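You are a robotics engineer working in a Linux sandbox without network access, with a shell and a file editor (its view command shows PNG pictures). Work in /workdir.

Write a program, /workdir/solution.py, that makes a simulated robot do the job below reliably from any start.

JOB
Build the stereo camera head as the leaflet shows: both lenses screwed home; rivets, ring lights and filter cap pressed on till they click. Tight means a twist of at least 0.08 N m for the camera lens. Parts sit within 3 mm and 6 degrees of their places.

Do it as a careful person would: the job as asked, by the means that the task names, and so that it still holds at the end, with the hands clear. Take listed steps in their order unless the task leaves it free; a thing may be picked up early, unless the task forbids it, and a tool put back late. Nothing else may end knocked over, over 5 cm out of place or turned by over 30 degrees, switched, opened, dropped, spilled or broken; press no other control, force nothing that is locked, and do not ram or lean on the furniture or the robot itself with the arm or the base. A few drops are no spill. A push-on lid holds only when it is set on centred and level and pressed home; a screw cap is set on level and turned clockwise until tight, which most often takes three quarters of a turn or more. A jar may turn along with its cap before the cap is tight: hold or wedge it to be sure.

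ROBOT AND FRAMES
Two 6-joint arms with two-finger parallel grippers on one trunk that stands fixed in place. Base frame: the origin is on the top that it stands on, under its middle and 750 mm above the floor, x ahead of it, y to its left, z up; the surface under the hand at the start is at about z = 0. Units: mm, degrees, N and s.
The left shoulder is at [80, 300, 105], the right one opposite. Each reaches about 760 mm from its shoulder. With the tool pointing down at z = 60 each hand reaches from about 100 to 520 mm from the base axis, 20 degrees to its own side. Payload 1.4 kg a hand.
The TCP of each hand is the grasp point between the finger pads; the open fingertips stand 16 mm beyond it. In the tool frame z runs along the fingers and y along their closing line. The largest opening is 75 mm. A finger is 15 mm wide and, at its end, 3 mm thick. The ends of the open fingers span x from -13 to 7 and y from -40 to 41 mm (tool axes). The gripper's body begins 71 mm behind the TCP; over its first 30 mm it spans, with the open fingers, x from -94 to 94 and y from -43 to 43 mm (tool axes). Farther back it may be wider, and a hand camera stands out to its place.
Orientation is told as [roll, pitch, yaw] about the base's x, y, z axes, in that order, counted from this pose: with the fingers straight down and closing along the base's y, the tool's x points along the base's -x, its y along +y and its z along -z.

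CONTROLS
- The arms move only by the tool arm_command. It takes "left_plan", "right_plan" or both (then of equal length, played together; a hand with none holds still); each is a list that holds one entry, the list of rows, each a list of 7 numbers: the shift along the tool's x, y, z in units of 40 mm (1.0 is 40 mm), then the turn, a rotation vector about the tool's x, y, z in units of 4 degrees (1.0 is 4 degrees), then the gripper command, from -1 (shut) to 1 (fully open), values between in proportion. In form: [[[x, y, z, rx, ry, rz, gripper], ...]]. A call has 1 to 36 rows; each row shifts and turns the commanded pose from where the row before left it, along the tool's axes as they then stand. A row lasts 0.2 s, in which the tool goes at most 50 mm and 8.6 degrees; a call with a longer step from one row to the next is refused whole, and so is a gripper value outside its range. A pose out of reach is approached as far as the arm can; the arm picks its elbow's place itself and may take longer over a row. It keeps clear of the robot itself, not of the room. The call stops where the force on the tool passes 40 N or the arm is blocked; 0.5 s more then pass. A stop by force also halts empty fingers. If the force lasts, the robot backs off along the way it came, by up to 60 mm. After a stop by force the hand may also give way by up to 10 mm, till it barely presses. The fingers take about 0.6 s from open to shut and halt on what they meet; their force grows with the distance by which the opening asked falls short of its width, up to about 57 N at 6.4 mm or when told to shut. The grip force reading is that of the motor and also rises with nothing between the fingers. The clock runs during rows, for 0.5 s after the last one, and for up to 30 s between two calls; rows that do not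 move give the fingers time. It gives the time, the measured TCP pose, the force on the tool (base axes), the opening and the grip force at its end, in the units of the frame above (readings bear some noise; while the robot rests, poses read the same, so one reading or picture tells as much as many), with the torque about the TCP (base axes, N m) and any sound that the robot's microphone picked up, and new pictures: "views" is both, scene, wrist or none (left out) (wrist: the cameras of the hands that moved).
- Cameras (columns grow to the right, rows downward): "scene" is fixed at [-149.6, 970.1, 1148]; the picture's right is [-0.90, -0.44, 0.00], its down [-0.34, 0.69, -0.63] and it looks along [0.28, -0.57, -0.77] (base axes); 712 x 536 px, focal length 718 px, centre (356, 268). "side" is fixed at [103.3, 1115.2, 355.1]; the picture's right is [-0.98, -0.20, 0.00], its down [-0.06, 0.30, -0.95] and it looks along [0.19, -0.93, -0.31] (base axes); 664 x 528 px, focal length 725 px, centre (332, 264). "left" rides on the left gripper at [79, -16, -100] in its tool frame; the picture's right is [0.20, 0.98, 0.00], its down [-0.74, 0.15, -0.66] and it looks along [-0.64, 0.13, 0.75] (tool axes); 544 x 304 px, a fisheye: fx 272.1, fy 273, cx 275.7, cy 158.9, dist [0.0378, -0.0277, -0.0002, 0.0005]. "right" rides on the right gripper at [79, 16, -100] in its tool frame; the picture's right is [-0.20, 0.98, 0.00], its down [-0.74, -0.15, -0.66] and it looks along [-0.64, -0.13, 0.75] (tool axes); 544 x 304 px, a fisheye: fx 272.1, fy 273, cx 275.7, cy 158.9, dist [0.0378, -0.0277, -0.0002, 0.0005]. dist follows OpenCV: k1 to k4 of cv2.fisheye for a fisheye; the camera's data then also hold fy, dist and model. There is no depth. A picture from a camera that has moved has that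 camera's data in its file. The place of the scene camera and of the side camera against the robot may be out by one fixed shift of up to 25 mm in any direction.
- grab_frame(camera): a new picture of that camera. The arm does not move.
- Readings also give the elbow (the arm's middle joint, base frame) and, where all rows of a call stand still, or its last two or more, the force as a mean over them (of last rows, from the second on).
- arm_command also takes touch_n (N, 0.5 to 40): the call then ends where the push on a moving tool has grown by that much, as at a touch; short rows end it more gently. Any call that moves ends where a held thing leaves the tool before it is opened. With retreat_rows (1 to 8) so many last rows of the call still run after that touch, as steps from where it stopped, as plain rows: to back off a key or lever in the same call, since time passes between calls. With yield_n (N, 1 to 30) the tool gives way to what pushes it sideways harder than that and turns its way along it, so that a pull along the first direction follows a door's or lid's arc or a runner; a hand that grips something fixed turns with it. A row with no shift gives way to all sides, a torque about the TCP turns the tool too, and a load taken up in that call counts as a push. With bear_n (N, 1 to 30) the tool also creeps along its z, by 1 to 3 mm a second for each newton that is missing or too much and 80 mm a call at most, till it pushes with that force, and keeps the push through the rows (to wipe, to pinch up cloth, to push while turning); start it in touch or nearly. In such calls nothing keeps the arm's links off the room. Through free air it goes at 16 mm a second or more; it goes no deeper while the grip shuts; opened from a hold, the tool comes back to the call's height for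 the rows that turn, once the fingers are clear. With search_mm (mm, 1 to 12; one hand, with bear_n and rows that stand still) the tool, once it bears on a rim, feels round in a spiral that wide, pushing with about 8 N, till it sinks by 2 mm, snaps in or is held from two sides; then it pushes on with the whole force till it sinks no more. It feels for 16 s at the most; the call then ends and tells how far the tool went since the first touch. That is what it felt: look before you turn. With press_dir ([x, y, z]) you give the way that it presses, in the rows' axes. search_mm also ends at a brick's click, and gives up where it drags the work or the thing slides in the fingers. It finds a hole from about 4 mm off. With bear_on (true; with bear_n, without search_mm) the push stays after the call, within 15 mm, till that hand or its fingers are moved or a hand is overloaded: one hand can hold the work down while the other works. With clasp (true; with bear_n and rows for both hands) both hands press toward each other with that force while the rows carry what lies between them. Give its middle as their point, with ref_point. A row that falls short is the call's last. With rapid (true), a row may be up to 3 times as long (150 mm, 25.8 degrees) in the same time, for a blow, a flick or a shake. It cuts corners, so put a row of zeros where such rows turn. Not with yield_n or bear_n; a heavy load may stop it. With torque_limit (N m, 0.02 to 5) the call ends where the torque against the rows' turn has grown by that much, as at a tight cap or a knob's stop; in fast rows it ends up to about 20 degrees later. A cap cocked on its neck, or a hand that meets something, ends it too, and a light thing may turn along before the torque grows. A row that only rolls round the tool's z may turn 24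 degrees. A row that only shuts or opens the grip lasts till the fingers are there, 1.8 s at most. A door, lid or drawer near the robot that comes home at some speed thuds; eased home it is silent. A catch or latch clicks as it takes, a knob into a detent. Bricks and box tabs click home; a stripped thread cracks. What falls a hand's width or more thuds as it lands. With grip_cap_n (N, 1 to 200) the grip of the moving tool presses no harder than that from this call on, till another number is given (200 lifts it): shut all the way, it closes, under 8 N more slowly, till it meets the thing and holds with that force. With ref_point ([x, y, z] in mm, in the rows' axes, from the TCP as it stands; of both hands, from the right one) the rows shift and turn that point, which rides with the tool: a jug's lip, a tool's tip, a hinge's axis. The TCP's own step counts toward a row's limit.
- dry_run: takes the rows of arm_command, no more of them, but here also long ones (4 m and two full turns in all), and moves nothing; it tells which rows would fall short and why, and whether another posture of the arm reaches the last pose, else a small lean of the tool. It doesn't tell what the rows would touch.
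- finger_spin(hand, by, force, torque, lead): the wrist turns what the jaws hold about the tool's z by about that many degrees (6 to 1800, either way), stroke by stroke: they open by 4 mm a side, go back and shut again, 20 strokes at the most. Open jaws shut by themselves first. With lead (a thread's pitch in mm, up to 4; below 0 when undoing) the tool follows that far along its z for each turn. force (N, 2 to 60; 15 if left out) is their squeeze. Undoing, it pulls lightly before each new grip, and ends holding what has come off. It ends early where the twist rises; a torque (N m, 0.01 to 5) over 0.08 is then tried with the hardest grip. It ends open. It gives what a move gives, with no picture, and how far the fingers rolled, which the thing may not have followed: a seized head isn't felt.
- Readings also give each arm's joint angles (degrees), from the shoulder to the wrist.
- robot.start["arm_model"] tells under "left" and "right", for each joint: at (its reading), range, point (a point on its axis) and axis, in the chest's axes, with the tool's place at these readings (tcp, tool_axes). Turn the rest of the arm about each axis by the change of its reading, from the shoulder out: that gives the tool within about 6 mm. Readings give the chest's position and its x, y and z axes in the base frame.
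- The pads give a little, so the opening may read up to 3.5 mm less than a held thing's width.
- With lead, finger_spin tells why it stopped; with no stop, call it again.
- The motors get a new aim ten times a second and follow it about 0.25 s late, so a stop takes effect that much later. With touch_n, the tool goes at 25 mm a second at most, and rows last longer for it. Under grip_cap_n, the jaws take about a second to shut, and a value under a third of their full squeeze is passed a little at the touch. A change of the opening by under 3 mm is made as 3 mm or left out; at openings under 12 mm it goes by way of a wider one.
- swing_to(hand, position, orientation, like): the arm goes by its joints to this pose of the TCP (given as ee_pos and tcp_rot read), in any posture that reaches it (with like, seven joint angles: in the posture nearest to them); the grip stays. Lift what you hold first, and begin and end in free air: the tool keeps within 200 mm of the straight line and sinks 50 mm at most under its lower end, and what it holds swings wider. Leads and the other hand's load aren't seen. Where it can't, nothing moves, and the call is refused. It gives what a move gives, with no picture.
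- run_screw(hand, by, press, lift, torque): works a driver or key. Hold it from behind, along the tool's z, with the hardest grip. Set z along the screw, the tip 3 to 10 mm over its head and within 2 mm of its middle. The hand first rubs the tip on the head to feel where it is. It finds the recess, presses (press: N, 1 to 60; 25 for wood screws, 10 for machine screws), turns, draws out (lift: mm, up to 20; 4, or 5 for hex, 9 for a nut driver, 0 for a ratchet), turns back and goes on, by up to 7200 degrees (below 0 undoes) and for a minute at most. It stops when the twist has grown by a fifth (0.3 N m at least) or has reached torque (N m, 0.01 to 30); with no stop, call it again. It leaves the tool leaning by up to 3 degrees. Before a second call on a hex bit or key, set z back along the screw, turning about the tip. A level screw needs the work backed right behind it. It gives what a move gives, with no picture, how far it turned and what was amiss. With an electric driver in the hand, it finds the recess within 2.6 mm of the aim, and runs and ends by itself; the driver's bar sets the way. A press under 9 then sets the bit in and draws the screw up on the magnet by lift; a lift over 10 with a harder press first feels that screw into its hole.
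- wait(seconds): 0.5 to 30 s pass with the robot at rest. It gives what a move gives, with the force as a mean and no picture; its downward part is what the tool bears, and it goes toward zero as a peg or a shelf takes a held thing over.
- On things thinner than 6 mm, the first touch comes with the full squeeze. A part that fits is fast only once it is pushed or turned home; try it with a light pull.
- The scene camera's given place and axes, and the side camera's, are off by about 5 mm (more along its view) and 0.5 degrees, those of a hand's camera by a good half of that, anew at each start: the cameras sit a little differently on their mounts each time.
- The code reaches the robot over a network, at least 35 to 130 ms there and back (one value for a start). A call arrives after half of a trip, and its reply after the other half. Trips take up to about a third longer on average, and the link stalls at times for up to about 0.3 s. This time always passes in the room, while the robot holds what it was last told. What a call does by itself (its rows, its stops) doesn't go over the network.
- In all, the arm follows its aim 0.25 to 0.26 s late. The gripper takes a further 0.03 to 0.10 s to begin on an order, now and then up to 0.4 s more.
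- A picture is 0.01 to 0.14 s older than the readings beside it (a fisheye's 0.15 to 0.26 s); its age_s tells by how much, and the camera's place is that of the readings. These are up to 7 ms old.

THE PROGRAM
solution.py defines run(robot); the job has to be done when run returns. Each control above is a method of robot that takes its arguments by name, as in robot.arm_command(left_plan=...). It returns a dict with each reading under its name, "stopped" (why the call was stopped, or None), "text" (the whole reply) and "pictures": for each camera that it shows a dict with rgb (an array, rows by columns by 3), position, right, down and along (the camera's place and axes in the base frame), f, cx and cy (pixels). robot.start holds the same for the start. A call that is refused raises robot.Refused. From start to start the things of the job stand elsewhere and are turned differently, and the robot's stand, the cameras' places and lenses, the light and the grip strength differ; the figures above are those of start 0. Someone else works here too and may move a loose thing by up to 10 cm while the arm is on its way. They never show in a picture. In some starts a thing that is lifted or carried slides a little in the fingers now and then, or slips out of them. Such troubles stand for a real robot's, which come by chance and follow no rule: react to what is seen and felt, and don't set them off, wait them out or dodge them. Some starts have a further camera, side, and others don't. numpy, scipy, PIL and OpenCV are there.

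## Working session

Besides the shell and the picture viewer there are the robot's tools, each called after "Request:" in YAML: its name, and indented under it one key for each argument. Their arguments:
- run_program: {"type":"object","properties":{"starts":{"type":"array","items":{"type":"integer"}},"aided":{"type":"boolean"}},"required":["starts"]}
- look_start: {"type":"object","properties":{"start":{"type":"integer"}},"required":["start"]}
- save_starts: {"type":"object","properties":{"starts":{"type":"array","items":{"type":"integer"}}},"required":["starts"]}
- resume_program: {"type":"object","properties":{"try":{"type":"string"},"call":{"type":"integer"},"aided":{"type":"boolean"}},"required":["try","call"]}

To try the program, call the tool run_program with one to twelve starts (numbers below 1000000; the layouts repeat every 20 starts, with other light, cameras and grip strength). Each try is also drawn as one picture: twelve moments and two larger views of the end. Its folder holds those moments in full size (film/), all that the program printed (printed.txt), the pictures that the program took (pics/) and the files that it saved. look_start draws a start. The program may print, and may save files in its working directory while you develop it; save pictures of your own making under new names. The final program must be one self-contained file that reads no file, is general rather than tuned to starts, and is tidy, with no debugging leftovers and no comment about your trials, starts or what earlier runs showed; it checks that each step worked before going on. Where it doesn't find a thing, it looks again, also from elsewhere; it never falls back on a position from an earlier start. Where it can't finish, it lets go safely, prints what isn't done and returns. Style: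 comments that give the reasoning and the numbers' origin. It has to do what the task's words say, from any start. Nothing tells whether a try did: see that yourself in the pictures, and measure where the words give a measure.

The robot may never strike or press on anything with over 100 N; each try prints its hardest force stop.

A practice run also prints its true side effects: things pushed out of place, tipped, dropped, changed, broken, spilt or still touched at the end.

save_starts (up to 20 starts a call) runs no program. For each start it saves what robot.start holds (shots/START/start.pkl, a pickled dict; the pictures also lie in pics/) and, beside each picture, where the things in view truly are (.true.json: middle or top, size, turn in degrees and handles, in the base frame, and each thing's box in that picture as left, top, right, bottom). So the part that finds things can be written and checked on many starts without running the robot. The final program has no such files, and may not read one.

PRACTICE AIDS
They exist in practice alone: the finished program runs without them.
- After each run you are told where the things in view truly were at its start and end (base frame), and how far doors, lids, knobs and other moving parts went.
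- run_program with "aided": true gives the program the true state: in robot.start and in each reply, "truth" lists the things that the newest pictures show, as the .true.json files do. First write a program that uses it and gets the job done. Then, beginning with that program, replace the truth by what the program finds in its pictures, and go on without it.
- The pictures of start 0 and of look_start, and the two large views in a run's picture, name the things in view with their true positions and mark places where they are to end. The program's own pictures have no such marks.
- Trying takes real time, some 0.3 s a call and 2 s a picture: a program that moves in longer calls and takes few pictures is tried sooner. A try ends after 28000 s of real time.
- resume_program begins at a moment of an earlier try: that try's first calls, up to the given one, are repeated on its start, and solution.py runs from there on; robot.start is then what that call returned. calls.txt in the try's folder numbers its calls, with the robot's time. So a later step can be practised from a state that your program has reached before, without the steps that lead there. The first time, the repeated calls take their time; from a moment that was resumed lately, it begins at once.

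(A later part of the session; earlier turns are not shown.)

```bash
cd /workdir && cat src/c_view.py src/d_parts.py
```

```text
# ---------------------------------------------------------------------------------------------
# Pictures, and the fit of a body's edges to them.
# ---------------------------------------------------------------------------------------------

GRAIN = 1.6             # a step of fewer grey levels per pixel than this may be the picture's grain
WAYS = 8                # directions of edges that the search tells apart
BLURS = (6, 3, 1.5)     # pixels by which an edge may be missed in the search's three rounds
# Colours are told against the white table's, which takes out light and colour cast: the
# logarithms of lightness, red over green and blue over green, and how far each strays.
COLOURS = {
    "slate": ((-1.0, -0.14, 0.16), (0.7, 0.11, 0.12)),
    "green": ((-1.15, -0.7, -0.35), (0.8, 0.42, 0.3)),
    "black": ((-2.35, -0.03, 0.05), (1.05, 0.16, 0.22)),
    "brass": ((-1.2, 0.2, -0.9), (0.9, 0.22, 0.58)),
    "pale": ((-0.1, -0.045, 0.05), (0.5, 0.045, 0.045)),
    "grey": ((-0.7, -0.05, 0.07), (0.7, 0.12, 0.15)),
    "glass": ((-1.45, -0.3, 0.5), (0.8, 0.25, 0.24)),
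    "orange": ((-0.8, 0.6, -0.7), (0.8, 0.3, 0.5)),
    "purple": ((-1.2, 0.4, 0.95), (0.8, 0.35, 0.5)),
}


def step_size(slope):
    """Size of a change of colour. Hue counts double: shade and gloss hardly alter it."""
    grey = slope.mean(-1, keepdims=True)
    return np.sqrt(grey[..., 0] ** 2 + 4 * ((slope - grey) ** 2).mean(-1))


class View:
    """One picture. camera is the camera's pose (x right, y down, z along) in the working frame."""

    def __init__(self, picture, camera=None):
        self.rgb = picture["rgb"].astype(np.float32)
        self.height, self.width = self.rgb.shape[:2]
        self.f = np.array([picture["f"], picture.get("fy", picture["f"])])
        self.c = np.array([picture["cx"], picture["cy"]])
        self.dist = picture.get("dist")
        if camera is None:
            axes = np.c_[picture["right"], picture["down"], picture["along"]]
            camera = frame(picture["position"], Rotation.from_matrix(axes).as_matrix())
        self.camera = camera
        self.blind = np.pad(np.zeros((self.height - 8, self.width - 8), bool), 4, constant_values=True)
        self.maps, self.colours = None, {}
        some = self.rgb[20:250:4, 30:-30:4].reshape(-1, 3)
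        low, high = np.percentile(some.mean(1), [75, 95])   # the table, without gloss or shade
        self.white = some[(some.mean(1) >= low) & (some.mean(1) <= high)].mean(0)

    def pixels(self, p):
        """Where points given in the camera's frame show."""
        if self.dist is None:
            return p[..., :2] / np.maximum(p[..., 2:], 1e-3) * self.f + self.c
        r = np.hypot(p[..., 0], p[..., 1]) + 1e-9
        a = np.minimum(np.arctan2(r, p[..., 2]), 1.45)
        k, s = self.dist, a * a
        bent = a * (1 + s * (k[0] + s * (k[1] + s * (k[2] + s * k[3]))))
        return p[..., :2] * (bent / r)[..., None] * self.f + self.c

    def project(self, points):
        return self.pixels(apply(inv(self.camera), points))

    def rays(self, uv):
        """Unit rays in the camera's frame."""
        m = (np.asarray(uv, float) - self.c) / self.f
        if self.dist is None:
            d = np.concatenate([m, np.ones(m.shape[:-1] + (1,))], -1)
            return d / np.linalg.norm(d, axis=-1, keepdims=True)
        bent = np.linalg.norm(m, axis=-1, keepdims=True) + 1e-9
        k, a = self.dist, bent
        for _ in range(6):
            s = a * a
            a = bent / (1 + s * (k[0] + s * (k[1] + s * (k[2] + s * k[3]))))
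        return np.concatenate([m / bent * np.sin(a), np.cos(a)], -1)

    def on_plane(self, uv, z):
        d = self.rays(uv) @ self.camera[:3, :3].T
        return self.camera[:3, 3] + d * (z - self.camera[2, 3]) / np.minimum(d[..., 2:], -1e-3)

    def at(self, uv):
        """Rows and columns of the nearest pixels."""
        at = (uv + 0.5).astype(int)
        return at[..., 1].clip(0, self.height - 1), at[..., 0].clip(0, self.width - 1)

    def sample(self, uv):
        rows = uv.reshape(-1, uv.shape[-2], 2).astype(np.float32)
        return cv2.remap(self.rgb, rows, None, cv2.INTER_LINEAR, borderMode=cv2.BORDER_REPLICATE).reshape(*uv.shape[:-1], 3)

    def shows(self, points, others=()):
        """Which points lie in the picture and behind none of the other bodies (each with its pose)."""
        shown = ~self.blind[self.at(self.project(points))]
        for body, T in others:
            shown[shown] = ~hidden(body.prisms, apply(inv(T), self.camera[:3, 3]), apply(inv(T), points[shown]))
        return shown

    def outline(self, body, T, others=()):
        """The pieces of a body at pose T that this picture shows: points, tangents and weights."""
        points, tangents, weights = body.seen_from(apply(inv(T), self.camera[:3, 3]))
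        keep = self.shows(apply(T, points[:, ::SUB - 1].reshape(-1, 3)), others).reshape(-1, 2).all(1)
        return points[keep], tangents[keep], weights[keep]

    def mask(self, hulls, to_camera):
        """Go blind to where these hulls show."""
        cover = np.zeros(self.blind.shape, np.uint8)
        for hull in hulls:
            # Straight edges bend in a fisheye, so the points between the corners are drawn too.
            share = np.linspace(0, 1, 7)
            chain = [np.concatenate([a + s * (b - a) for a, b in hull.rails]).reshape(-1, 3) for s in share]
            for near, far in zip(chain, chain[1:]):
                uv = self.pixels(apply(to_camera, np.r_[near, far]))
                cv2.fillConvexPoly(cover, cv2.convexHull(uv.round().astype(np.int32)), 1)
        self.blind |= cover > 0

    def colour(self, names):
        """How well each pixel matches any of these colours, 0 to 1."""
        if not self.colours:
            r, g, b = np.log((cv2.GaussianBlur(self.rgb, (0, 0), 1.2) + 6) / (self.white + 6)).transpose(2, 0, 1)
            tone = np.stack([(r + g + b) / 3, r - g, b - g], -1)
            for name, (middle, stray) in COLOURS.items():
                self.colours[name] = (1 / (1 + (((tone - middle) / stray) ** 2).sum(-1) ** 3)).astype(np.float32)
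        return np.max([self.colours[name] for name in names], axis=0)

    def traces(self, T, points, tangents):
        """Pixels and unit normals of edge points of a body at pose T."""
        to_camera = inv(self.camera) @ T
        uv = self.pixels(apply(to_camera, points))
        along = self.pixels(apply(to_camera, points + 0.1 * tangents)) - uv
        along /= np.linalg.norm(along, axis=-1, keepdims=True) + 1e-9
        return uv, along[..., ::-1] * [-1, 1]

    def steps(self, uv, normals, reach):
        """How sharply the colour changes across each piece, at offsets of half a pixel out to reach."""
        offsets = np.arange(-reach - 1.5, reach + 1.6, 0.5)
        profile = self.sample(uv[:, :, None] + normals[:, :, None] * offsets[:, None]).mean(1)
        slope = (profile[:, 4:] + profile[:, 3:-1] - profile[:, 1:-3] - profile[:, :-4]) / 3
        return offsets[2:-2], step_size(slope)

    def edge_maps(self):
        """For each blur and direction: how clearly an edge runs that way near each pixel, 0 to 1."""
        if self.maps is None:
            smooth = cv2.GaussianBlur(self.rgb, (0, 0), 0.9)
            dx, dy = (cv2.Sobel(smooth, cv2.CV_32F, k, 1 - k, scale=1 / 8) for k in (1, 0))
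            xx, yy = step_size(dx) ** 2, step_size(dy) ** 2
            xy = (step_size(dx + dy) ** 2 - xx - yy) / 2
            size = np.sqrt(xx + yy)
            clear = np.maximum(size - 1.0, 0) / (size + 3.0)
            sharp = []
            for a in np.arange(WAYS) * np.pi / WAYS:
                c, s = math.cos(a), math.sin(a)
                sharp.append(clear * ((c * c * xx + 2 * c * s * xy + s * s * yy) / (xx + yy + 1e-6)) ** 3)
            self.maps = []
            for blur in BLURS:
                reach = np.ones((2 * int(blur / 2) + 1,) * 2, np.uint8)
                self.maps.append(np.array([cv2.GaussianBlur(cv2.dilate(m, reach), (0, 0), blur / 3) for m in sharp]))
        return self.maps


def nearest_steps(view, uv, normals, reach):
    """For each piece the offset in pixels of the likeliest edge, and its strength (0 for none)."""
    offsets, step = view.steps(uv, normals, reach)
    middle = step[:, 1:-1]
    peak = (middle >= step[:, :-2]) & (middle > step[:, 2:]) & (middle > GRAIN)
    merit = np.where(peak, np.sqrt(middle) * np.exp(-0.5 * (offsets[1:-1] / (0.7 * reach)) ** 2), 0)
    k, rows = merit.argmax(1) + 1, np.arange(len(uv))
    a, b, c = step[rows, k - 1], step[rows, k], step[rows, k + 1]
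    offset = offsets[k] + 0.25 * (a - c) / np.minimum(a - 2 * b + c, -1e-6)
    found = merit.max(1) > 0
    return np.where(found, offset, 0), np.where(found, b, 0)


class Fit:
    """A body's pose as a picture shows it. share: how much of the edges looked for was found.
    information and pull are the picture's own evidence: the curvature and slope of its cost."""

    def __init__(self, pose, share=0.0, count=0, information=np.zeros((6, 6)), pull=np.zeros(6)):
        self.pose, self.share, self.count, self.information, self.pull = pose, share, count, information, pull


def spread(shift, rise, tilt, yaw):
    """Covariance of a twist from its standard deviations in mm and degrees."""
    return np.diag(np.square([shift, shift, rise, tilt, tilt, yaw], dtype=float))


def pixel_slopes(view, T, points):
    """How the pixels of a body's points go with a twist of the body."""
    uv = view.project(apply(T, points))
    return np.stack([(view.project(apply(moved(T, 0.01 * e), points)) - uv) / 0.01 for e in np.eye(6)], -1)


def refine(view, body, T, doubt, others=(), reaches=(3, 2, 2, 1.5), prior=None):
    """Draw a body's edges onto the picture's. doubt: covariance of its pose round prior."""
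    prior = T if prior is None else prior
    stiffness = np.linalg.inv(doubt)
    for turn_no, reach in enumerate(reaches):
        if turn_no % 2 == 0:
            points, tangents, weights = view.outline(body, T, others)
            if len(points) < 6:
                return Fit(T)
            shifts = pixel_slopes(view, T, points.mean(1))
        uv, normals = view.traces(T, points, tangents)
        slopes = np.einsum("nk,nkj->nj", normals.mean(1), shifts)
        offset, strength = nearest_steps(view, uv, normals, reach)
        # A clear edge is placed to 0.5 px, counting what its neighbours share; a faint one worse.
        trust = weights * strength ** 2 / (strength ** 2 + 4.0 ** 2) / 0.5 ** 2
        pull, twist = gap(T, prior), np.zeros(6)
        for width in (1.0, 0.6, 0.4, 0.4):
            w = trust / (1 + ((offset - slopes @ twist) / (width * reach)) ** 2) ** 2
            information = slopes.T @ (slopes * w[:, None])
            twist = np.linalg.solve(information + stiffness, slopes.T @ (w * offset) + stiffness @ pull)
        T = moved(T, twist)
    agree = strength / (strength + 1.0) * np.exp(-0.5 * ((offset - slopes @ twist) / 0.7) ** 2)
    return Fit(T, float(agree @ weights / weights.sum()), len(points), information, stiffness @ gap(prior, T))


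def search(view, body, T, doubt, others=(), tries=3):
    """Find a body that may lie many pixels from T: try poses at random within the doubt, breed the
    best against ever sharper edge maps, and refine the few that differ."""
    points, tangents, weights = view.outline(body, T, others)
    if len(points) < 8:
        return Fit(T)
    random = np.random.default_rng(0)
    some = random.permutation(np.flatnonzero(weights >= 0.5 * weights.max()))[:160]
    uv, normals = (a[:, 1] for a in view.traces(T, points[some], tangents[some]))
    shifts = pixel_slopes(view, T, points[some, 1])
    slopes = np.einsum("nk,nkj->nj", normals, shifts)
    metric, stiffness = slopes.T @ slopes / len(some), np.linalg.inv(doubt)
    way = np.round(np.arctan2(normals[:, 1], normals[:, 0]) * WAYS / np.pi).astype(int) % WAYS
    twists = random.multivariate_normal(np.zeros(6), 1.3 * doubt, 3000)
    for level, (blur, keep) in enumerate(zip(BLURS, (40, 24, 24))):
        rows, columns = view.at(uv + np.tensordot(twists, shifts, (1, 2)))
        merit = view.edge_maps()[level][way, rows, columns]
        merit = merit.mean(1) - 0.002 * ((twists @ stiffness) * twists).sum(1)
        best = []
        for twist in twists[np.argsort(-merit)[:600]]:
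            # Near copies of a better pose would crowd out the other candidates.
            if len(best) < keep and all((twist - b) @ metric @ (twist - b) > (0.7 * blur) ** 2 for b in best):
                best.append(twist)
        step = np.linalg.inv(stiffness + metric / (0.45 * blur) ** 2)
        twists = (np.array(best)[:, None] + random.multivariate_normal(np.zeros(6), step, 60)).reshape(-1, 6)
    fits = [refine(view, body, moved(T, twist), doubt, others, prior=T) for twist in best[:tries]]
    return max(fits, key=lambda f: f.share * min(1, f.count / (0.6 * len(points)))
               - 0.002 * gap(T, f.pose) @ stiffness @ gap(T, f.pose))


def tint(view, kind, poses, others=(), gloss=()):
    """Three measures, 0 to 1, for a thing at each pose: how well the colours on it suit, how well
    its own colour sets it off from the ground, and the share of its top that the picture shows."""
    def colours(points, names):
        at = np.einsum("pij,nj->pni", poses[:, :3, :3], points) + poses[:, None, :3, 3]
        shown = view.shows(at.reshape(-1, 3), others).reshape(at.shape[:2])
        return view.colour(names)[view.at(view.project(at))], shown

    def mean(values, shown, guess):
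        return ((values * shown).sum(1) + guess) / (shown.sum(1) + 1)

    on, shown = colours(kind.spots, [*kind.colours, *gloss])
    # Its side hides the ground on one side of it or the air beside its top on the other.
    low, low_shown = colours(np.c_[kind.margin, np.zeros(len(kind.margin))], kind.colours[:1])
    high, high_shown = colours(np.c_[kind.margin, np.full(len(kind.margin), kind.height)], kind.colours[:1])
    key = np.minimum(mean(*colours(kind.spots, kind.colours[:1]), 0) / 0.3, 1)
    return mean(on, shown, 0.3), key * (1 - mean(np.minimum(low, high), low_shown & high_shown, 0.5)), shown.mean(1)


def scan(view, kind, centre, radius, z):
    """Poses of an upright thing at this height within radius of the centre whose colours suit, best first."""
    steps = np.arange(-radius, radius + 1, kind.size / 8)
    places = np.array([(centre[0] + x, centre[1] + y, z) for x in steps for y in steps if math.hypot(x, y) <= radius])
    # Only places that are near enough to be made out, and have the thing's colour nearby, are tried.
    near = cv2.dilate(view.colour(kind.colours[:1]) * ~view.blind, np.ones((kind.size // 2 + 1,) * 2, np.uint8))
    tops = places + kind.spots[:, 2].mean() * UP
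    uv = view.project(tops)
    likely = (near[view.at(uv)] > 0.5) & (np.abs(uv - view.c) < view.c + kind.size / 4).all(1)
    places = places[likely & (np.linalg.norm(tops - view.camera[:3, 3], axis=1) < 260 + 1.5 * kind.size)]
    if not len(places):
        return []
    merits, poses = [], []
    for yaw in range(0, kind.period or 1, 15):
        batch = np.tile(flat(yaw=yaw), (len(places), 1, 1))
        batch[:, :3, 3] = places
        suit, apart, shown = tint(view, kind, batch)
        merits.append(suit / kind.match * apart * np.minimum(shown / 0.5, 1))
        poses.append(batch)
    merits, poses = np.concatenate(merits), np.concatenate(poses)
    best = []
    while merits.max() > 0.48 and len(best) < 6:
        best.append(poses[merits.argmax()])
        merits = merits * (np.linalg.norm(poses[:, :2, 3] - best[-1][:2, 3], axis=1) > min(0.8 * kind.size, 60))
    return best


# ---------------------------------------------------------------------------------------------
# The kit, measured in close pictures. Each part's origin is the middle of its underside.
# ---------------------------------------------------------------------------------------------

CORNERS = [(a * 90.6, b * 32.5) for a, b in ((1, 1), (-1, -1), (1, -1), (-1, 1))]     # of the rivets, crosswise
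LENS_X = 50.0           # either lens's axis; the pins stand 16.5 mm to both sides of it
FLOOR_Z, SOCKET_Z, STANDOFF_Z, PIN_Z, WALL_Z = 18.3, 25.9, 26.1, 39.9, 42.0
BOARD_T, MOUNT_H, PLATE_T, LENS_H, SHANK, THREAD = 2.5, 26.0, 3.5, 32.0, 16.0, 7.0
PAD = np.array([0.0, 0.0, 10.0])    # where the fingers hold a part, in the tool's frame
TIP_REACH = 19.2                    # how far from the TCP the fingertips are felt to touch


class Grasp:
    """The tool's pose in a part's frame before the fingers shut (pose) and after (hold), the width
    that they close on, and a cost for second choices."""

    def __init__(self, point, heading, width, cost=0.0):
        self.pose = self.hold = tool_down(point, heading)
        self.width, self.cost = width, cost

    def leant(self, lean):
        """This grasp with the tool swung about the pads by a rotation vector in the part's frame.
        Shutting pads right the part, but not about their closing line."""
        other, lean = copy.copy(self), self.pose[:3, :3].T @ lean
        pads = raised(self.pose, 0.1 * norm(lean)) @ frame(PAD)     # a corner of the fingertips dips
        other.pose, other.hold = (pads @ frame(R=turn(v)) @ frame(-PAD) for v in (lean, lean * [0, 1, 0]))
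        other.cost += 15 * norm(lean) + 40 * abs(lean[0])
        return other


class Kind:
    """A sort of thing. colours: the first is its own, the others may show on it too.
    period: the turn after which it looks the same (0: round). rest: the height at which it is laid out.
    socket: how much of it then stands in a socket of the tray. match: how well the colours suit at best."""

    def __init__(self, name, prisms, colours, size, period, rest, grips, socket=0.0, match=0.9):
        self.name, self.body, self.colours, self.size, self.match = name, Body(prisms), colours.split(), size, match
        self.socket, self.stowed = socket, Body([prism for prism in prisms if prism.top > socket])
        self.period, self.rest = period, rest
        self.grasps = [Grasp(point, heading + a, *more) for point, heading, *more in grips
                       for a in range(0, 360, 180 if period else 20)]
        self.height = max(prism.top for prism in prisms)
        rims = np.concatenate([p[:, 1] for prism in prisms for p, _ in prism.outline.rim(0)])[:, :2]
        self.half = np.abs(rims).max(0)
        # Spots lie on its top faces; the margin runs round it and through its large holes.
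        grid = np.stack(np.meshgrid(*[np.linspace(-0.85, 0.85, 7)] * 2), -1).reshape(-1, 2) * self.half
        tops = np.max([prism.top * prism.holds(np.c_[grid, np.full(len(grid), prism.top - 0.01)]) for prism in prisms], 0)
        self.spots = np.c_[grid, tops][tops > 0]
        a = np.arange(16) * np.pi / 8
        around = np.c_[np.cos(a), np.sin(a)]
        around /= np.abs(around).max(1, keepdims=True) if period else 1
        self.margin = np.array([*(around * (self.half + 4 + 0.06 * size))]
                               + [hole.c for hole in prisms[0].holes for _ in range(3) if hole.r > 10])


def pin_holes():
    return [Circle(5.2, x, 0) for x in (16.5, -16.5)]


HOUSING = Kind(
    "housing",
    [Prism(Rectangle(200, 86), 0, FLOOR_Z), Prism(Rectangle(200, 86), FLOOR_Z, WALL_Z, [Rectangle(194.6, 80.6)]),
     Prism(Rectangle(27, 27), FLOOR_Z, SOCKET_Z, [Rectangle(21.5, 21.5)])]
    + [Prism(Rectangle(15, 15, np.sign(x) * 89.8, np.sign(y) * 32.8), FLOOR_Z, WALL_Z - 0.05, [Circle(6.5, x, y)])
       for x, y in CORNERS]
    + [Prism(Circle(diameter, side * LENS_X + x, 0), foot, top) for side in (1, -1) for x in (16.5, -16.5)
       for diameter, foot, top in ((8.55, FLOOR_Z, STANDOFF_Z), (3.0, STANDOFF_Z, PIN_Z))],
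    "slate black brass green", size=120, period=180, rest=0, grips=[((0, y, 41), 0, 2.7) for y in (41.6, -41.6)])
# Boards and mounts are best held by their ends: a pin that meets one then can't swing it in the fingers.
BOARD = Kind(
    "sensor board",
    [Prism(Rectangle(44, 36), 0, BOARD_T, pin_holes()), Prism(Rectangle(10, 8), BOARD_T, BOARD_T + 0.15)],
    "green", size=44, period=180, rest=16,
    grips=[((0, 0, 12), 90, 44), ((0, 0, 12), 0, 36, 120), ((0, 0, 15.8), 90, 44, 300), ((0, 0, 15.8), 0, 36, 420)])
MOUNT = Kind(
    "lens mount",
    [Prism(Rectangle(42, 30), 0, 11.7, pin_holes() + [Circle(16.4)]), Prism(Circle(27), 11.7, MOUNT_H, [Circle(16.4)])],
    "black", size=42, period=180, rest=4, grips=[((0, 0, 20.5), 90, 42), ((0, 0, 20.5), 0, 30, 120)], match=0.6)
# The projector's bevels glint, which puts their edges off, so those count for little.
PROJECTOR = Kind(
    "dot projector",
    [Prism(Rectangle(19.5, 19.5), 0, 21.6), Prism(Rectangle(19.5, 19.5), 21.6, 22.6, weight=0.15),
     Prism(Circle(13.9), 22.6, 39.3), Prism(Circle(13.9), 39.3, 40.3, weight=0.3), Prism(Circle(7.8), 42.3, 42.5)],
    "brass black orange", size=28, period=90, rest=4, grips=[((0, 0, 28), a, 20) for a in (0, 90)], match=0.55)
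PLATE = Kind(
    "face plate",
    [Prism(Rectangle(200, 86), 0, PLATE_T, [Circle(28.4, LENS_X, 0), Circle(28.4, -LENS_X, 0), Circle(15.3)]
           + [Circle(7.15, x, y) for x, y in CORNERS])]
    + [Prism(Rectangle(44, 5.6, 0, y), PLATE_T, 19.1) for y in (40.1, -40.1)],
    "pale", size=120, period=180, rest=18, grips=[((0, y, 24.5), 0, 5.6) for y in (40.1, -40.1)])
# A rivet's socket is as wide as its head, so the fingertips stay 6 mm over it.
RIVET = Kind(
    "rivet", [Prism(Circle(14.8), SHANK, 29), Prism(Circle(6), 0.3, SHANK)],
    "orange", size=16, period=0, rest=6, grips=[((0, 0, 38), 0, 14.8)], socket=SHANK)
LENS = Kind(
    "lens", [Prism(Circle(26.3), THREAD, 27.3), Prism(Circle(23.5), 27.3, LENS_H - 0.2),
             Prism(Circle(18.4), LENS_H - 0.2, LENS_H), Prism(Circle(16), 0, THREAD)],
    "glass grey black", size=26, period=0, rest=6, grips=[((0, 0, 29.5), 0, 26.3)], socket=THREAD, match=0.75)
CAP = Kind(
    "filter cap", [Prism(Circle(22.5), 0, 14.7)],
    "purple", size=24, period=0, rest=4, grips=[((0, 0, 20.5), 0, 22.5)])
RING = Kind(
    "ring light", [Prism(Circle(48), 0, 11.8, [Circle(28.5)])],
    "pale", size=48, period=0, rest=4, grips=[((0, 0, 21), 0, 48)], match=0.75)
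```

```bash
cd /workdir && cat src/e_belief.py src/f_arm.py
```

```text
# ---------------------------------------------------------------------------------------------
# What is believed of the room: one Kalman filter holds the poses of the things and the errors
# of the arms' readings. Every fit of a thing in a hand camera's picture corrects both.
# ---------------------------------------------------------------------------------------------

class Thing:
    """A part. local is its pose in the room, or in the frame of the tool or housing that holds it."""

    def __init__(self, kind):
        self.kind, self.body, self.local, self.holder, self.slot = kind, kind.stowed, np.eye(4), None, None
        self.known = False      # whether it is taken to be at that pose
        self.sure = False       # whether a second picture has borne that out
        self.seated = False     # whether it sits in its place in the housing
        self.last_seen = None   # where, before it went missing
        self.home = None        # where to put it back
        self.arm = None         # the arm that has handled it
        self.failed = []        # grasps that didn't work

    @property
    def pose(self):
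        return self.holder.pose @ self.local if self.holder else self.local

    def correct(self, twist):
        self.local = moved(self.local, twist)


def lever(offset):
    """Turns a twist about one point into the twist about another that lies at this offset."""
    x, y, z = np.radians(offset)
    A = np.eye(6)
    A[:3, 3:] = [[0, z, -y], [-z, 0, x], [y, -x, 0]]
    return A


def both(R):
    """Turns the axes of a twist."""
    return np.kron(np.eye(2), R)


class Belief:
    def __init__(self):
        self.members, self.covariance = [], np.zeros((0, 0))
        self.latched = False    # whether the last sound was a catch taking, not one letting go again

    def reset(self, member, doubt):
        """Know this much of an arm or a thing, and nothing of its ties to the others."""
        if member.slot is None:
            member.slot = slice(len(self.covariance), len(self.covariance) + len(doubt))
            self.members.append(member)
            self.covariance = np.pad(self.covariance, (0, len(doubt)))
        self.covariance[member.slot], self.covariance[:, member.slot] = 0, 0
        self.loosen(member, doubt)

    def loosen(self, member, doubt):
        self.covariance[member.slot, member.slot] += doubt

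    def fade(self, member, keep, doubt):
        """Keep only a share of what is known; the rest falls back to the given doubt."""
        self.covariance[member.slot] *= keep[:, None]
        self.covariance[:, member.slot] *= keep
        self.loosen(member, doubt * (1 - keep ** 2))

    def link(self, arm, thing):
        """How the thing's pose, as the arm's camera sees it, hangs on the filter's state."""
        H = np.zeros((6, len(self.covariance)))
        H[:, thing.slot] = both(thing.holder.pose[:3, :3]) if thing.holder else np.eye(6)
        if isinstance(thing.holder, Thing):
            H[:, thing.holder.slot] = lever(thing.pose[:3, 3] - thing.holder.pose[:3, 3])
        if thing.holder is not arm:
            H[:, arm.slot] = -lever(thing.pose[:3, 3] - arm.pose[:3, 3]) @ arm.error_slopes()
        return H

    def doubt(self, arm, thing):
        H = self.link(arm, thing)
        return H @ self.covariance @ H.T + spread(0.1, 0.1, 0.05, 0.05)

    def learn(self, arm, thing, fit):
        # However many edges agree, blur and the model's own faults leave 0.1 mm, and a quarter
        # of a pixel in the apparent size, which tells the distance and the tilt.
        sight = fit.pose[:3, 3] - arm.camera[:3, 3]
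        slant = 0.1 + 10 / thing.kind.size
        floor = spread(0.1, 0.1, slant, slant)
        floor[:3, :3] += np.outer(sight, sight) * (0.25 * norm(sight) / (272 * thing.kind.size)) ** 2
        H, P = self.link(arm, thing), self.covariance
        gain = P @ H.T @ np.linalg.inv(np.eye(6) + fit.information @ (H @ P @ H.T + floor))
        change = gain @ (fit.information @ gap(thing.pose, fit.pose) + fit.pull)
        P = P - gain @ fit.information @ H @ P
        self.covariance = (P + P.T) / 2
        for member in self.members:
            member.correct(change[member.slot])


# ---------------------------------------------------------------------------------------------
# The arms. Paths are planned in joint angles, so that each joint's friction can be allowed for.
# ---------------------------------------------------------------------------------------------

JOINTS = [0, 1, 3, 4, 5, 6]     # the third of the seven readings stands for no joint
STICK = np.array([0.25, 0.8, 0.45, 0.53, 0.53, 0.4])     # degrees by which a moving joint trails its aim
# Errors of the readings: six joint zeros (degrees), the tool's length, and a rest of play and
# bending (a twist) that is new in every posture.
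ERRORS = np.diag(np.square([1.2, 1.5, 1.5, 3.5, 2.5, 1.5, 4.0, 0.8, 0.8, 0.8, 0.25, 0.25, 0.25]))
STIFFNESS = np.array([80.0, 80, 80, 10, 10, 10])       # N m per radian, from pushes on the table
CLEAR = 108.0           # height of the TCP on its way: a held part then passes over the tallest thing
RACK_ROW = 256          # below this row a hand camera sees only its own gripper
WIDEST = 75.0
HAND = np.array([(x, y, -86) for x in (-94, 0, 100) for y in (-43, 43)])    # outline of body and camera
# The leaflet stands loose between the trays: its foot beyond this x and within these y, leaning back this much.
STAND_X, STAND_Y, STAND_LEAN = 360, 480, 0.45


class Setback(Exception):
    """A step did not work out."""


class Chain:
    """An arm's kinematics as its readings have it."""

    def __init__(self, start, side):
        model, chest = start["arm_model"][side], np.array(start["chest position"])
        self.at, self.range = np.array(model["at"])[JOINTS], np.array(model["range"])[JOINTS]
        self.points = np.array(model["point"])[JOINTS] + chest
        self.axes = np.array(model["axis"], float)[JOINTS]
        self.axes /= np.linalg.norm(self.axes, axis=1, keepdims=True)
        axes = Rotation.from_matrix(np.array(model["tool_axes"]).T).as_matrix()
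        self.tool = frame(np.array(model["tcp"]) + chest, axes)

    def forward(self, q):
        """The tool's pose, and its twist for a degree of each joint."""
        T, axes, points = np.eye(4), [], []
        for axis, point, angle in zip(self.axes, self.points, q - self.at):
            axes.append(T[:3, :3] @ axis)
            points.append(apply(T, point))
            R = turn(axis * angle)
            T = T @ frame(point - R @ point, R)
        T = T @ self.tool
        return T, np.vstack([np.radians(np.cross(axes, T[:3, 3] - np.array(points))).T, np.transpose(axes)])

    def solve(self, T, q):
        """The joint angles near q that give this pose, or None."""
        q = np.array(q, float)
        for _ in range(40):
            now, slopes = self.forward(q)
            miss = gap(now, T)
            if np.abs(miss).max() < 2e-3:
                return np.r_[q[:5], wrap(q[5])]
            step = np.linalg.solve(slopes.T @ slopes + 1e-4 * np.eye(6), slopes.T @ miss)
            q += step * min(1, 20 / np.abs(step).max())
        return None

    def room(self, q):
        """Degrees to the nearest joint stop."""
        return -90.0 if q is None else min((q - self.range[:, 0]).min(), (self.range[:, 1] - q).min())


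class Arm:
    """q is what the joints read, aim the pose last commanded; pose is where the tool truly is."""

    def __init__(self, robot, side, belief):
        self.robot, self.side, self.belief, self.slot = robot, side, belief, None
        self.chain = Chain(robot.start, side)
        self.base = self.chain.points[0, :2]
        self.errors, self.q = np.zeros(13), self.chain.at
        belief.reset(self, ERRORS)
        self.take(robot.start)
        self.aim, self.aim_known, self.last_look = self.reading, False, self.reading
        self.stick, self.sag, self.way = STICK.copy(), np.zeros(6), np.zeros(6)
        self.opening, self.held, self.grasp, self.parked = WIDEST, None, None, False
        self.force, self.unpinned = np.zeros(3), 0      # calls since the aim was last set outright
        picture = robot.start["pictures"][side]
        self.mount, self.cast = inv(self.reading) @ View(picture).camera, np.ones(3)

    # -- where the tool is

    def take(self, reply):
        turned = Rotation.from_euler("xyz", reply[self.side + "_tcp_rot"], degrees=True).as_matrix()
        self.reply, self.reading = reply, frame(reply[self.side + "_ee_pos"], turned @ FINGERS_DOWN)
        self.q = self.chain.solve(self.reading, np.array(reply[self.side + "_joint angles"])[JOINTS])
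        self.width = reply[self.side + "_grip_width"]
        for sound in re.findall(r"\b(snap|click|pop)", reply["text"]):
            self.belief.latched = sound != "pop"
        self.pose = self.place(self.q)

    def place(self, q):
        return moved(self.chain.forward(q + self.errors[:6])[0] @ frame((0, 0, self.errors[6])), self.errors[7:])

    def joints(self, T, near=None):
        """What the joints must read for the tool to be truly at T; None if nothing will do."""
        if near is None:
            q = np.array([0.0, 10, 100, 70, 90, 0])
            ahead = self.chain.forward(q)[1][5]     # which way the first and last joints turn the tool
            q[0], q[5] = self.bearing(T) * ahead[0], self.twist(T) * ahead[5]
        else:
            q = near + self.errors[:6]
        q = self.chain.solve(moved(T, -self.errors[7:]) @ frame((0, 0, -self.errors[6])), q)
        return None if q is None else q - self.errors[:6]

    def bearing(self, T):
        return math.degrees(math.atan2(T[1, 3] - self.base[1], T[0, 3] - self.base[0]))

    def twist(self, T):
        """About how far the last joint is turned with the tool at T."""
        return wrap(yaw_of(T) - self.bearing(T))

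    def room(self, T):
        return self.chain.room(self.joints(T))

    def error_slopes(self):
        return np.c_[self.chain.forward(self.q + self.errors[:6])[1], np.r_[self.pose[:3, 2], 0, 0, 0], np.eye(6)]

    def correct(self, change):
        self.errors = self.errors + change
        self.pose = self.place(self.q)

    @property
    def camera(self):
        return self.pose @ self.mount

    def look(self, fingers=False):
        """A new picture. The farther the arm has come, the less its last play and bending hold."""
        way = gap(self.last_look, self.reading)
        keep = np.r_[np.ones(7), np.full(6, 0.85 * math.exp(-(norm(way[:3]) + 2 * norm(way[3:])) / 150))]
        self.belief.fade(self, keep, ERRORS)
        self.correct(self.errors * (keep - 1))
        self.last_look = self.reading
        view = View(self.robot.grab_frame(camera=self.side)["pictures"][self.side], self.camera)
        view.blind[RACK_ROW:] = True
        if not fingers:
            view.mask(Fingers(self.width, 0.8).hulls, inv(self.mount))
            view.white = self.cast * view.white.mean()
        return view

    def find_mount(self):
        """The camera sits some mm off its told place; the open fingers in its picture tell how."""
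        view = self.look(fingers=True)
        fit = search(view, Fingers(self.width), self.pose, spread(2.5, 2.5, 0.3, 0.3))
        self.cast = view.white / view.white.mean()      # it stays, and this picture is mostly table
        log('mount', fit.share, gap(self.mount, inv(fit.pose) @ self.camera))  # DEV
        if fit.share > 0.55:
            self.mount = inv(fit.pose) @ self.camera
        return fit.share > 0.55

    # -- moving

    def command(self, rows, **options):
        """Send rows of shift and turn (mm, degrees), each with the opening (mm)."""
        plan = [[*(row[:3] / 40).tolist(), *(row[3:6] / 4).tolist(), float(row[6] / 37.5 - 1)] for row in np.array(rows)]
        try:
            self.take(self.robot.arm_command(**{self.side + "_plan": [plan]}, **options))
        except self.robot.Refused as why:
            self.forget_aim()
            raise Setback(f"the {self.side} arm refused to move: {why}")
        self.parked, self.unpinned = False, self.unpinned + 1
        if self.reply["stopped"] or "out of reach" in self.reply["text"]:
            self.forget_aim()
        return self.reply

    def forget_aim(self):
        self.aim, self.aim_known, self.way, self.force = self.reading, False, np.zeros(6), np.zeros(3)
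        self.stick, self.sag = STICK.copy(), np.zeros(6)

    def still(self, count):
        return [np.r_[np.zeros(6), self.opening]] * count

    def give(self, q, force):
        """Degrees by which the soft joints' aims must lead for the held part to exert this force."""
        T, slopes = self.chain.forward(q)
        point = T[:3, :3] @ self.held.local[:3, 3] if self.held else np.zeros(3)
        return np.degrees(np.degrees(lever(point) @ slopes)[:3].T @ force / 1000 / STIFFNESS)

    def play(self, path, free=True, rest=2, force=None, **options):
        """Run through joint angles, a row each, leading every joint by what it will trail.
        In free air the miss at the end teaches how much that is. Meanwhile the force on the
        surroundings (N) goes over to the one given, and stays."""
        rows, last = [], self.q
        forces = np.linspace(self.force, self.force if force is None else force, len(path) + 1)[1:]
        for q, self.force in zip(path, forces):
            self.way = np.clip(self.way + (q - last) / 0.25, -1, 1)
            lead = self.sag + self.way * self.stick + self.give(q, self.force)
            aim = self.chain.forward(np.clip(q + lead, *(self.chain.range + [0.3, -0.3]).T))[0]
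            step = gap(self.aim, aim)
            count = math.ceil(max(norm(step[:3]) / 48, norm(step[3:]) / 8.4, 1))    # the limits of a row
            start = self.aim
            for k in range(1, count + 1):
                aim = moved(start, step * k / count)
                change = inv(self.aim) @ aim
                rows.append(np.r_[change[:3, 3], turn_of(change[:3, :3]), self.opening])
                self.aim = aim
            last = q
        rows += self.still(rest)
        for first in range(0, len(rows), 36):
            if self.command(rows[first:first + 36], **options)["stopped"]:
                if free:
                    raise Setback(f"the {self.side} arm was stopped: {self.reply['stopped']}")
                return
        if free and np.abs(last - self.q).max() > 4:
            self.forget_aim()
            raise Setback(f"the {self.side} arm fell short")
        if free and np.abs(last - self.q).max() < 1.0:
            miss = (last - self.q) * (np.abs(self.way) == 1)
            self.sag = np.clip(0.95 * self.sag + 0.35 * miss, -0.5, 0.5)
            self.stick = np.clip(self.stick + 0.2 * miss * self.way, 0.5 * STICK, 1.75 * STICK)
        elif free:      # it has met something, or has learned wrongly from an earlier touch
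            self.sag, self.stick = self.sag / 2, (self.stick + STICK) / 2

    def line(self, T, speed=120.0, start=None):
        """Joint angles to T that start and end softly, and take a held part straight (speed in mm/s)."""
        q = self.q if start is None else start
        ride = self.held.local if self.held else np.eye(4)
        origin = self.place(q) @ ride
        way, path = gap(origin, T @ ride), []
        count = math.ceil(max(norm(way[:3]) / speed, norm(way[3:]) / 25, 0.2) / 0.2)
        for k in range(1, count + 1):
            q = self.joints(moved(origin, way * (1 - math.cos(math.pi * k / count)) / 2) @ inv(ride), q)
            if self.chain.room(q) < 0:
                raise Setback(f"the {self.side} arm can't reach {T[:3, 3].round()}")
            path.append(q)
        return path

    def sweep(self, q, start, bend=0.0):
        """Joint angles from start to q, all joints together, off the straight way by bend in the middle."""
        way = gap(self.place(start), self.place(q))
        count = math.ceil(max(norm(way[:3]) / 28, np.abs(q - start).max() / 6, norm(way[3:]) / 5, 1))
        shares = (1 - np.cos(np.pi * np.arange(1, count + 1) / count)) / 2
        return [start + (q - start) * s + bend * 4 * s * (1 - s) for s in shares]

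    def outward(self, T):
        """The axis about which the fingers at T swing away from the arm's base."""
        return turn((0, 0, self.bearing(T))) @ [0, -1.0, 0]

    def leaning(self, T):
        """T, or where the wrist's stop forbids it, T with the fingers swung outward."""
        for lean in range(0, 41, 4):
            leant = moved(T, np.r_[0, 0, 0, lean * self.outward(T)])
            if self.room(leant) > 2:
                return leant
        raise Setback(f"the {self.side} arm can't reach {T[:3, 3].round()}")

    def move(self, T, speed=120.0, **options):
        self.play(self.line(T, speed), **options)

    def dip_line(self):
        """How the held part and the joints go when the shoulder alone raises it by a mm."""
        way = (lever(self.held.pose[:3, 3] - self.pose[:3, 3]) @ self.chain.forward(self.q)[1])[:3, 1]
        return way / way[2], np.eye(6)[1] / way[2]

    def push(self, force, rows=4):
        """Stay in place, and go over to exerting this force."""
        self.play([self.q] * rows, free=False, force=force)

    def rise(self):
        """Go straight up until nothing is in the way, and make sure of the commanded pose."""
        path = self.line(self.leaning(raised(self.pose, CLEAR - self.pose[2, 3]))) if self.pose[2, 3] < CLEAR - 3 else []
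        if self.aim_known:
            return path
        self.play(path, free=False, rest=1)
        self.forget_aim()
        self.pin_aim()
        return []

    def overhang(self, T):
        """How far the hand at T, or what it holds, reaches into where the leaflet may stand."""
        points = HAND
        if self.held:
            points = np.r_[HAND, apply(self.held.local, self.held.kind.margin @ np.eye(2, 3))]
        x, y, z = apply(T, points).T
        return np.max(x - STAND_LEAN * z - STAND_X, where=np.abs(y) < STAND_Y, initial=0)

    def keep_in(self, path):
        """The same way between the same ends, but drawn back from the leaflet, by ramps of 10 mm a row."""
        poses, rows = [self.place(q) for q in path], np.arange(len(path))
        back = ([self.overhang(T) for T in poses] - 10 * np.abs(rows[:, None] - rows)).max(1)
        inner = [self.joints(flat(x=-by) @ T, q) for by, T, q in zip(back, poses, path)]
        if any(self.chain.room(q) < -3 for q in inner):
            raise Setback(f"the {self.side} arm can't get past the leaflet")
        going = self.line(self.place(inner[0]), start=path[0]) if back[0] > 3 else []
        coming = self.line(poses[-1], start=inner[-1]) if back[-1] > 3 else []
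        return going + inner[1:] + coming

    def travel(self, T):
        """Go to T over everything: up, across, and down."""
        over = self.leaning(raised(T, max(CLEAR - T[2, 3], 0)))
        path = self.rise()
        start, end = path[-1] if path else self.q, self.joints(over)
        bend = 0.0
        if abs(end[0] - start[0]) > 35:     # on a long swing the arm draws in to 250 mm from its base
            middle = self.place((start + end) / 2)
            out = middle[:2, 3] - self.base
            middle = tool_down((*(self.base + out * min(1, 250 / norm(out))), CLEAR + 8), yaw_of(middle))
            bend = self.joints(middle, (start + end) / 2) - (start + end) / 2
        path += self.keep_in([start] + self.sweep(end, start, bend))
        self.play(path + self.line(self.leaning(T), start=path[-1]))
        self.pin_aim()

    def park(self):
        if not self.parked:
            outward = np.sign(self.base[1])
            self.travel(tool_down((*(self.base + [190, 130 * outward]), 130), 35 * outward))
            self.parked = True

    def pin_aim(self):
        """Rows are steps from a commanded pose that no reading tells, and that creeps by some
        0.4 mm on a long way. A swing to where it should be sets it outright."""
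        angles = Rotation.from_matrix(self.aim[:3, :3] @ FINGERS_DOWN).as_euler("xyz", degrees=True)
        try:
            self.take(self.robot.swing_to(hand=self.side, position=self.aim[:3, 3].tolist(), orientation=angles.tolist()))
            self.aim_known, self.unpinned = True, 0
        except self.robot.Refused as why:
            log('swing refused', why)  # DEV
            pass

    def run_up(self, q, point):
        """Joint angles about 9 mm over q, with every joint well outside its sticking band."""
        T = self.place(q)
        slopes = (lever(apply(T, point) - T[:3, 3]) @ self.chain.forward(q)[1])[:3]
        random = np.random.default_rng(0)
        steps = random.uniform(1.1, 2.2, (3000, 6)) * random.choice([-1, 1], (3000, 6))
        steps[:, 1] = np.abs(steps[:, 1]) * np.sign(slopes[2, 1])   # the shoulder comes down last
        cost = np.linalg.norm((steps @ slopes.T - 9 * UP) * [1, 1, 0.5], axis=1)
        inside = ((q + steps > self.chain.range[:, 0] + 1) & (q + steps < self.chain.range[:, 1] - 1)).all(1)
        return steps[np.argmin(cost + 10 * ~inside)]

    def settle(self, T, points, within, tries=6):
        """Bring points of the tool to their places for the pose T. Sticking joints move in jerks of
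        a mm or more, but after a soft run-up they land within about 0.35 mm: so try and try again."""
        q = self.joints(T, self.q)
        if self.chain.room(q) < 0:
            raise Setback(f"the {self.side} arm can't reach {T[:3, 3].round()}")
        back = self.run_up(q, np.mean(points, 0))
        for _ in range(tries):
            if self.unpinned > 12:
                self.move(self.place(q + back), free=False, rest=1)
                self.pin_aim()
            self.play(self.line(self.place(q + back)) + [q + back * (1 - k / 6) ** 2 for k in range(7)])
            miss = apply(self.pose, points) - apply(T, points)
            if norm(miss[:, :2]) / math.sqrt(len(miss)) < within and abs(miss[:, 2].mean()) < 1.0:
                break

    def grip(self, opening, squeeze=200):
        self.opening = float(np.clip(opening, 0, WIDEST))
        self.command(self.still(3), grip_cap_n=squeeze)
```

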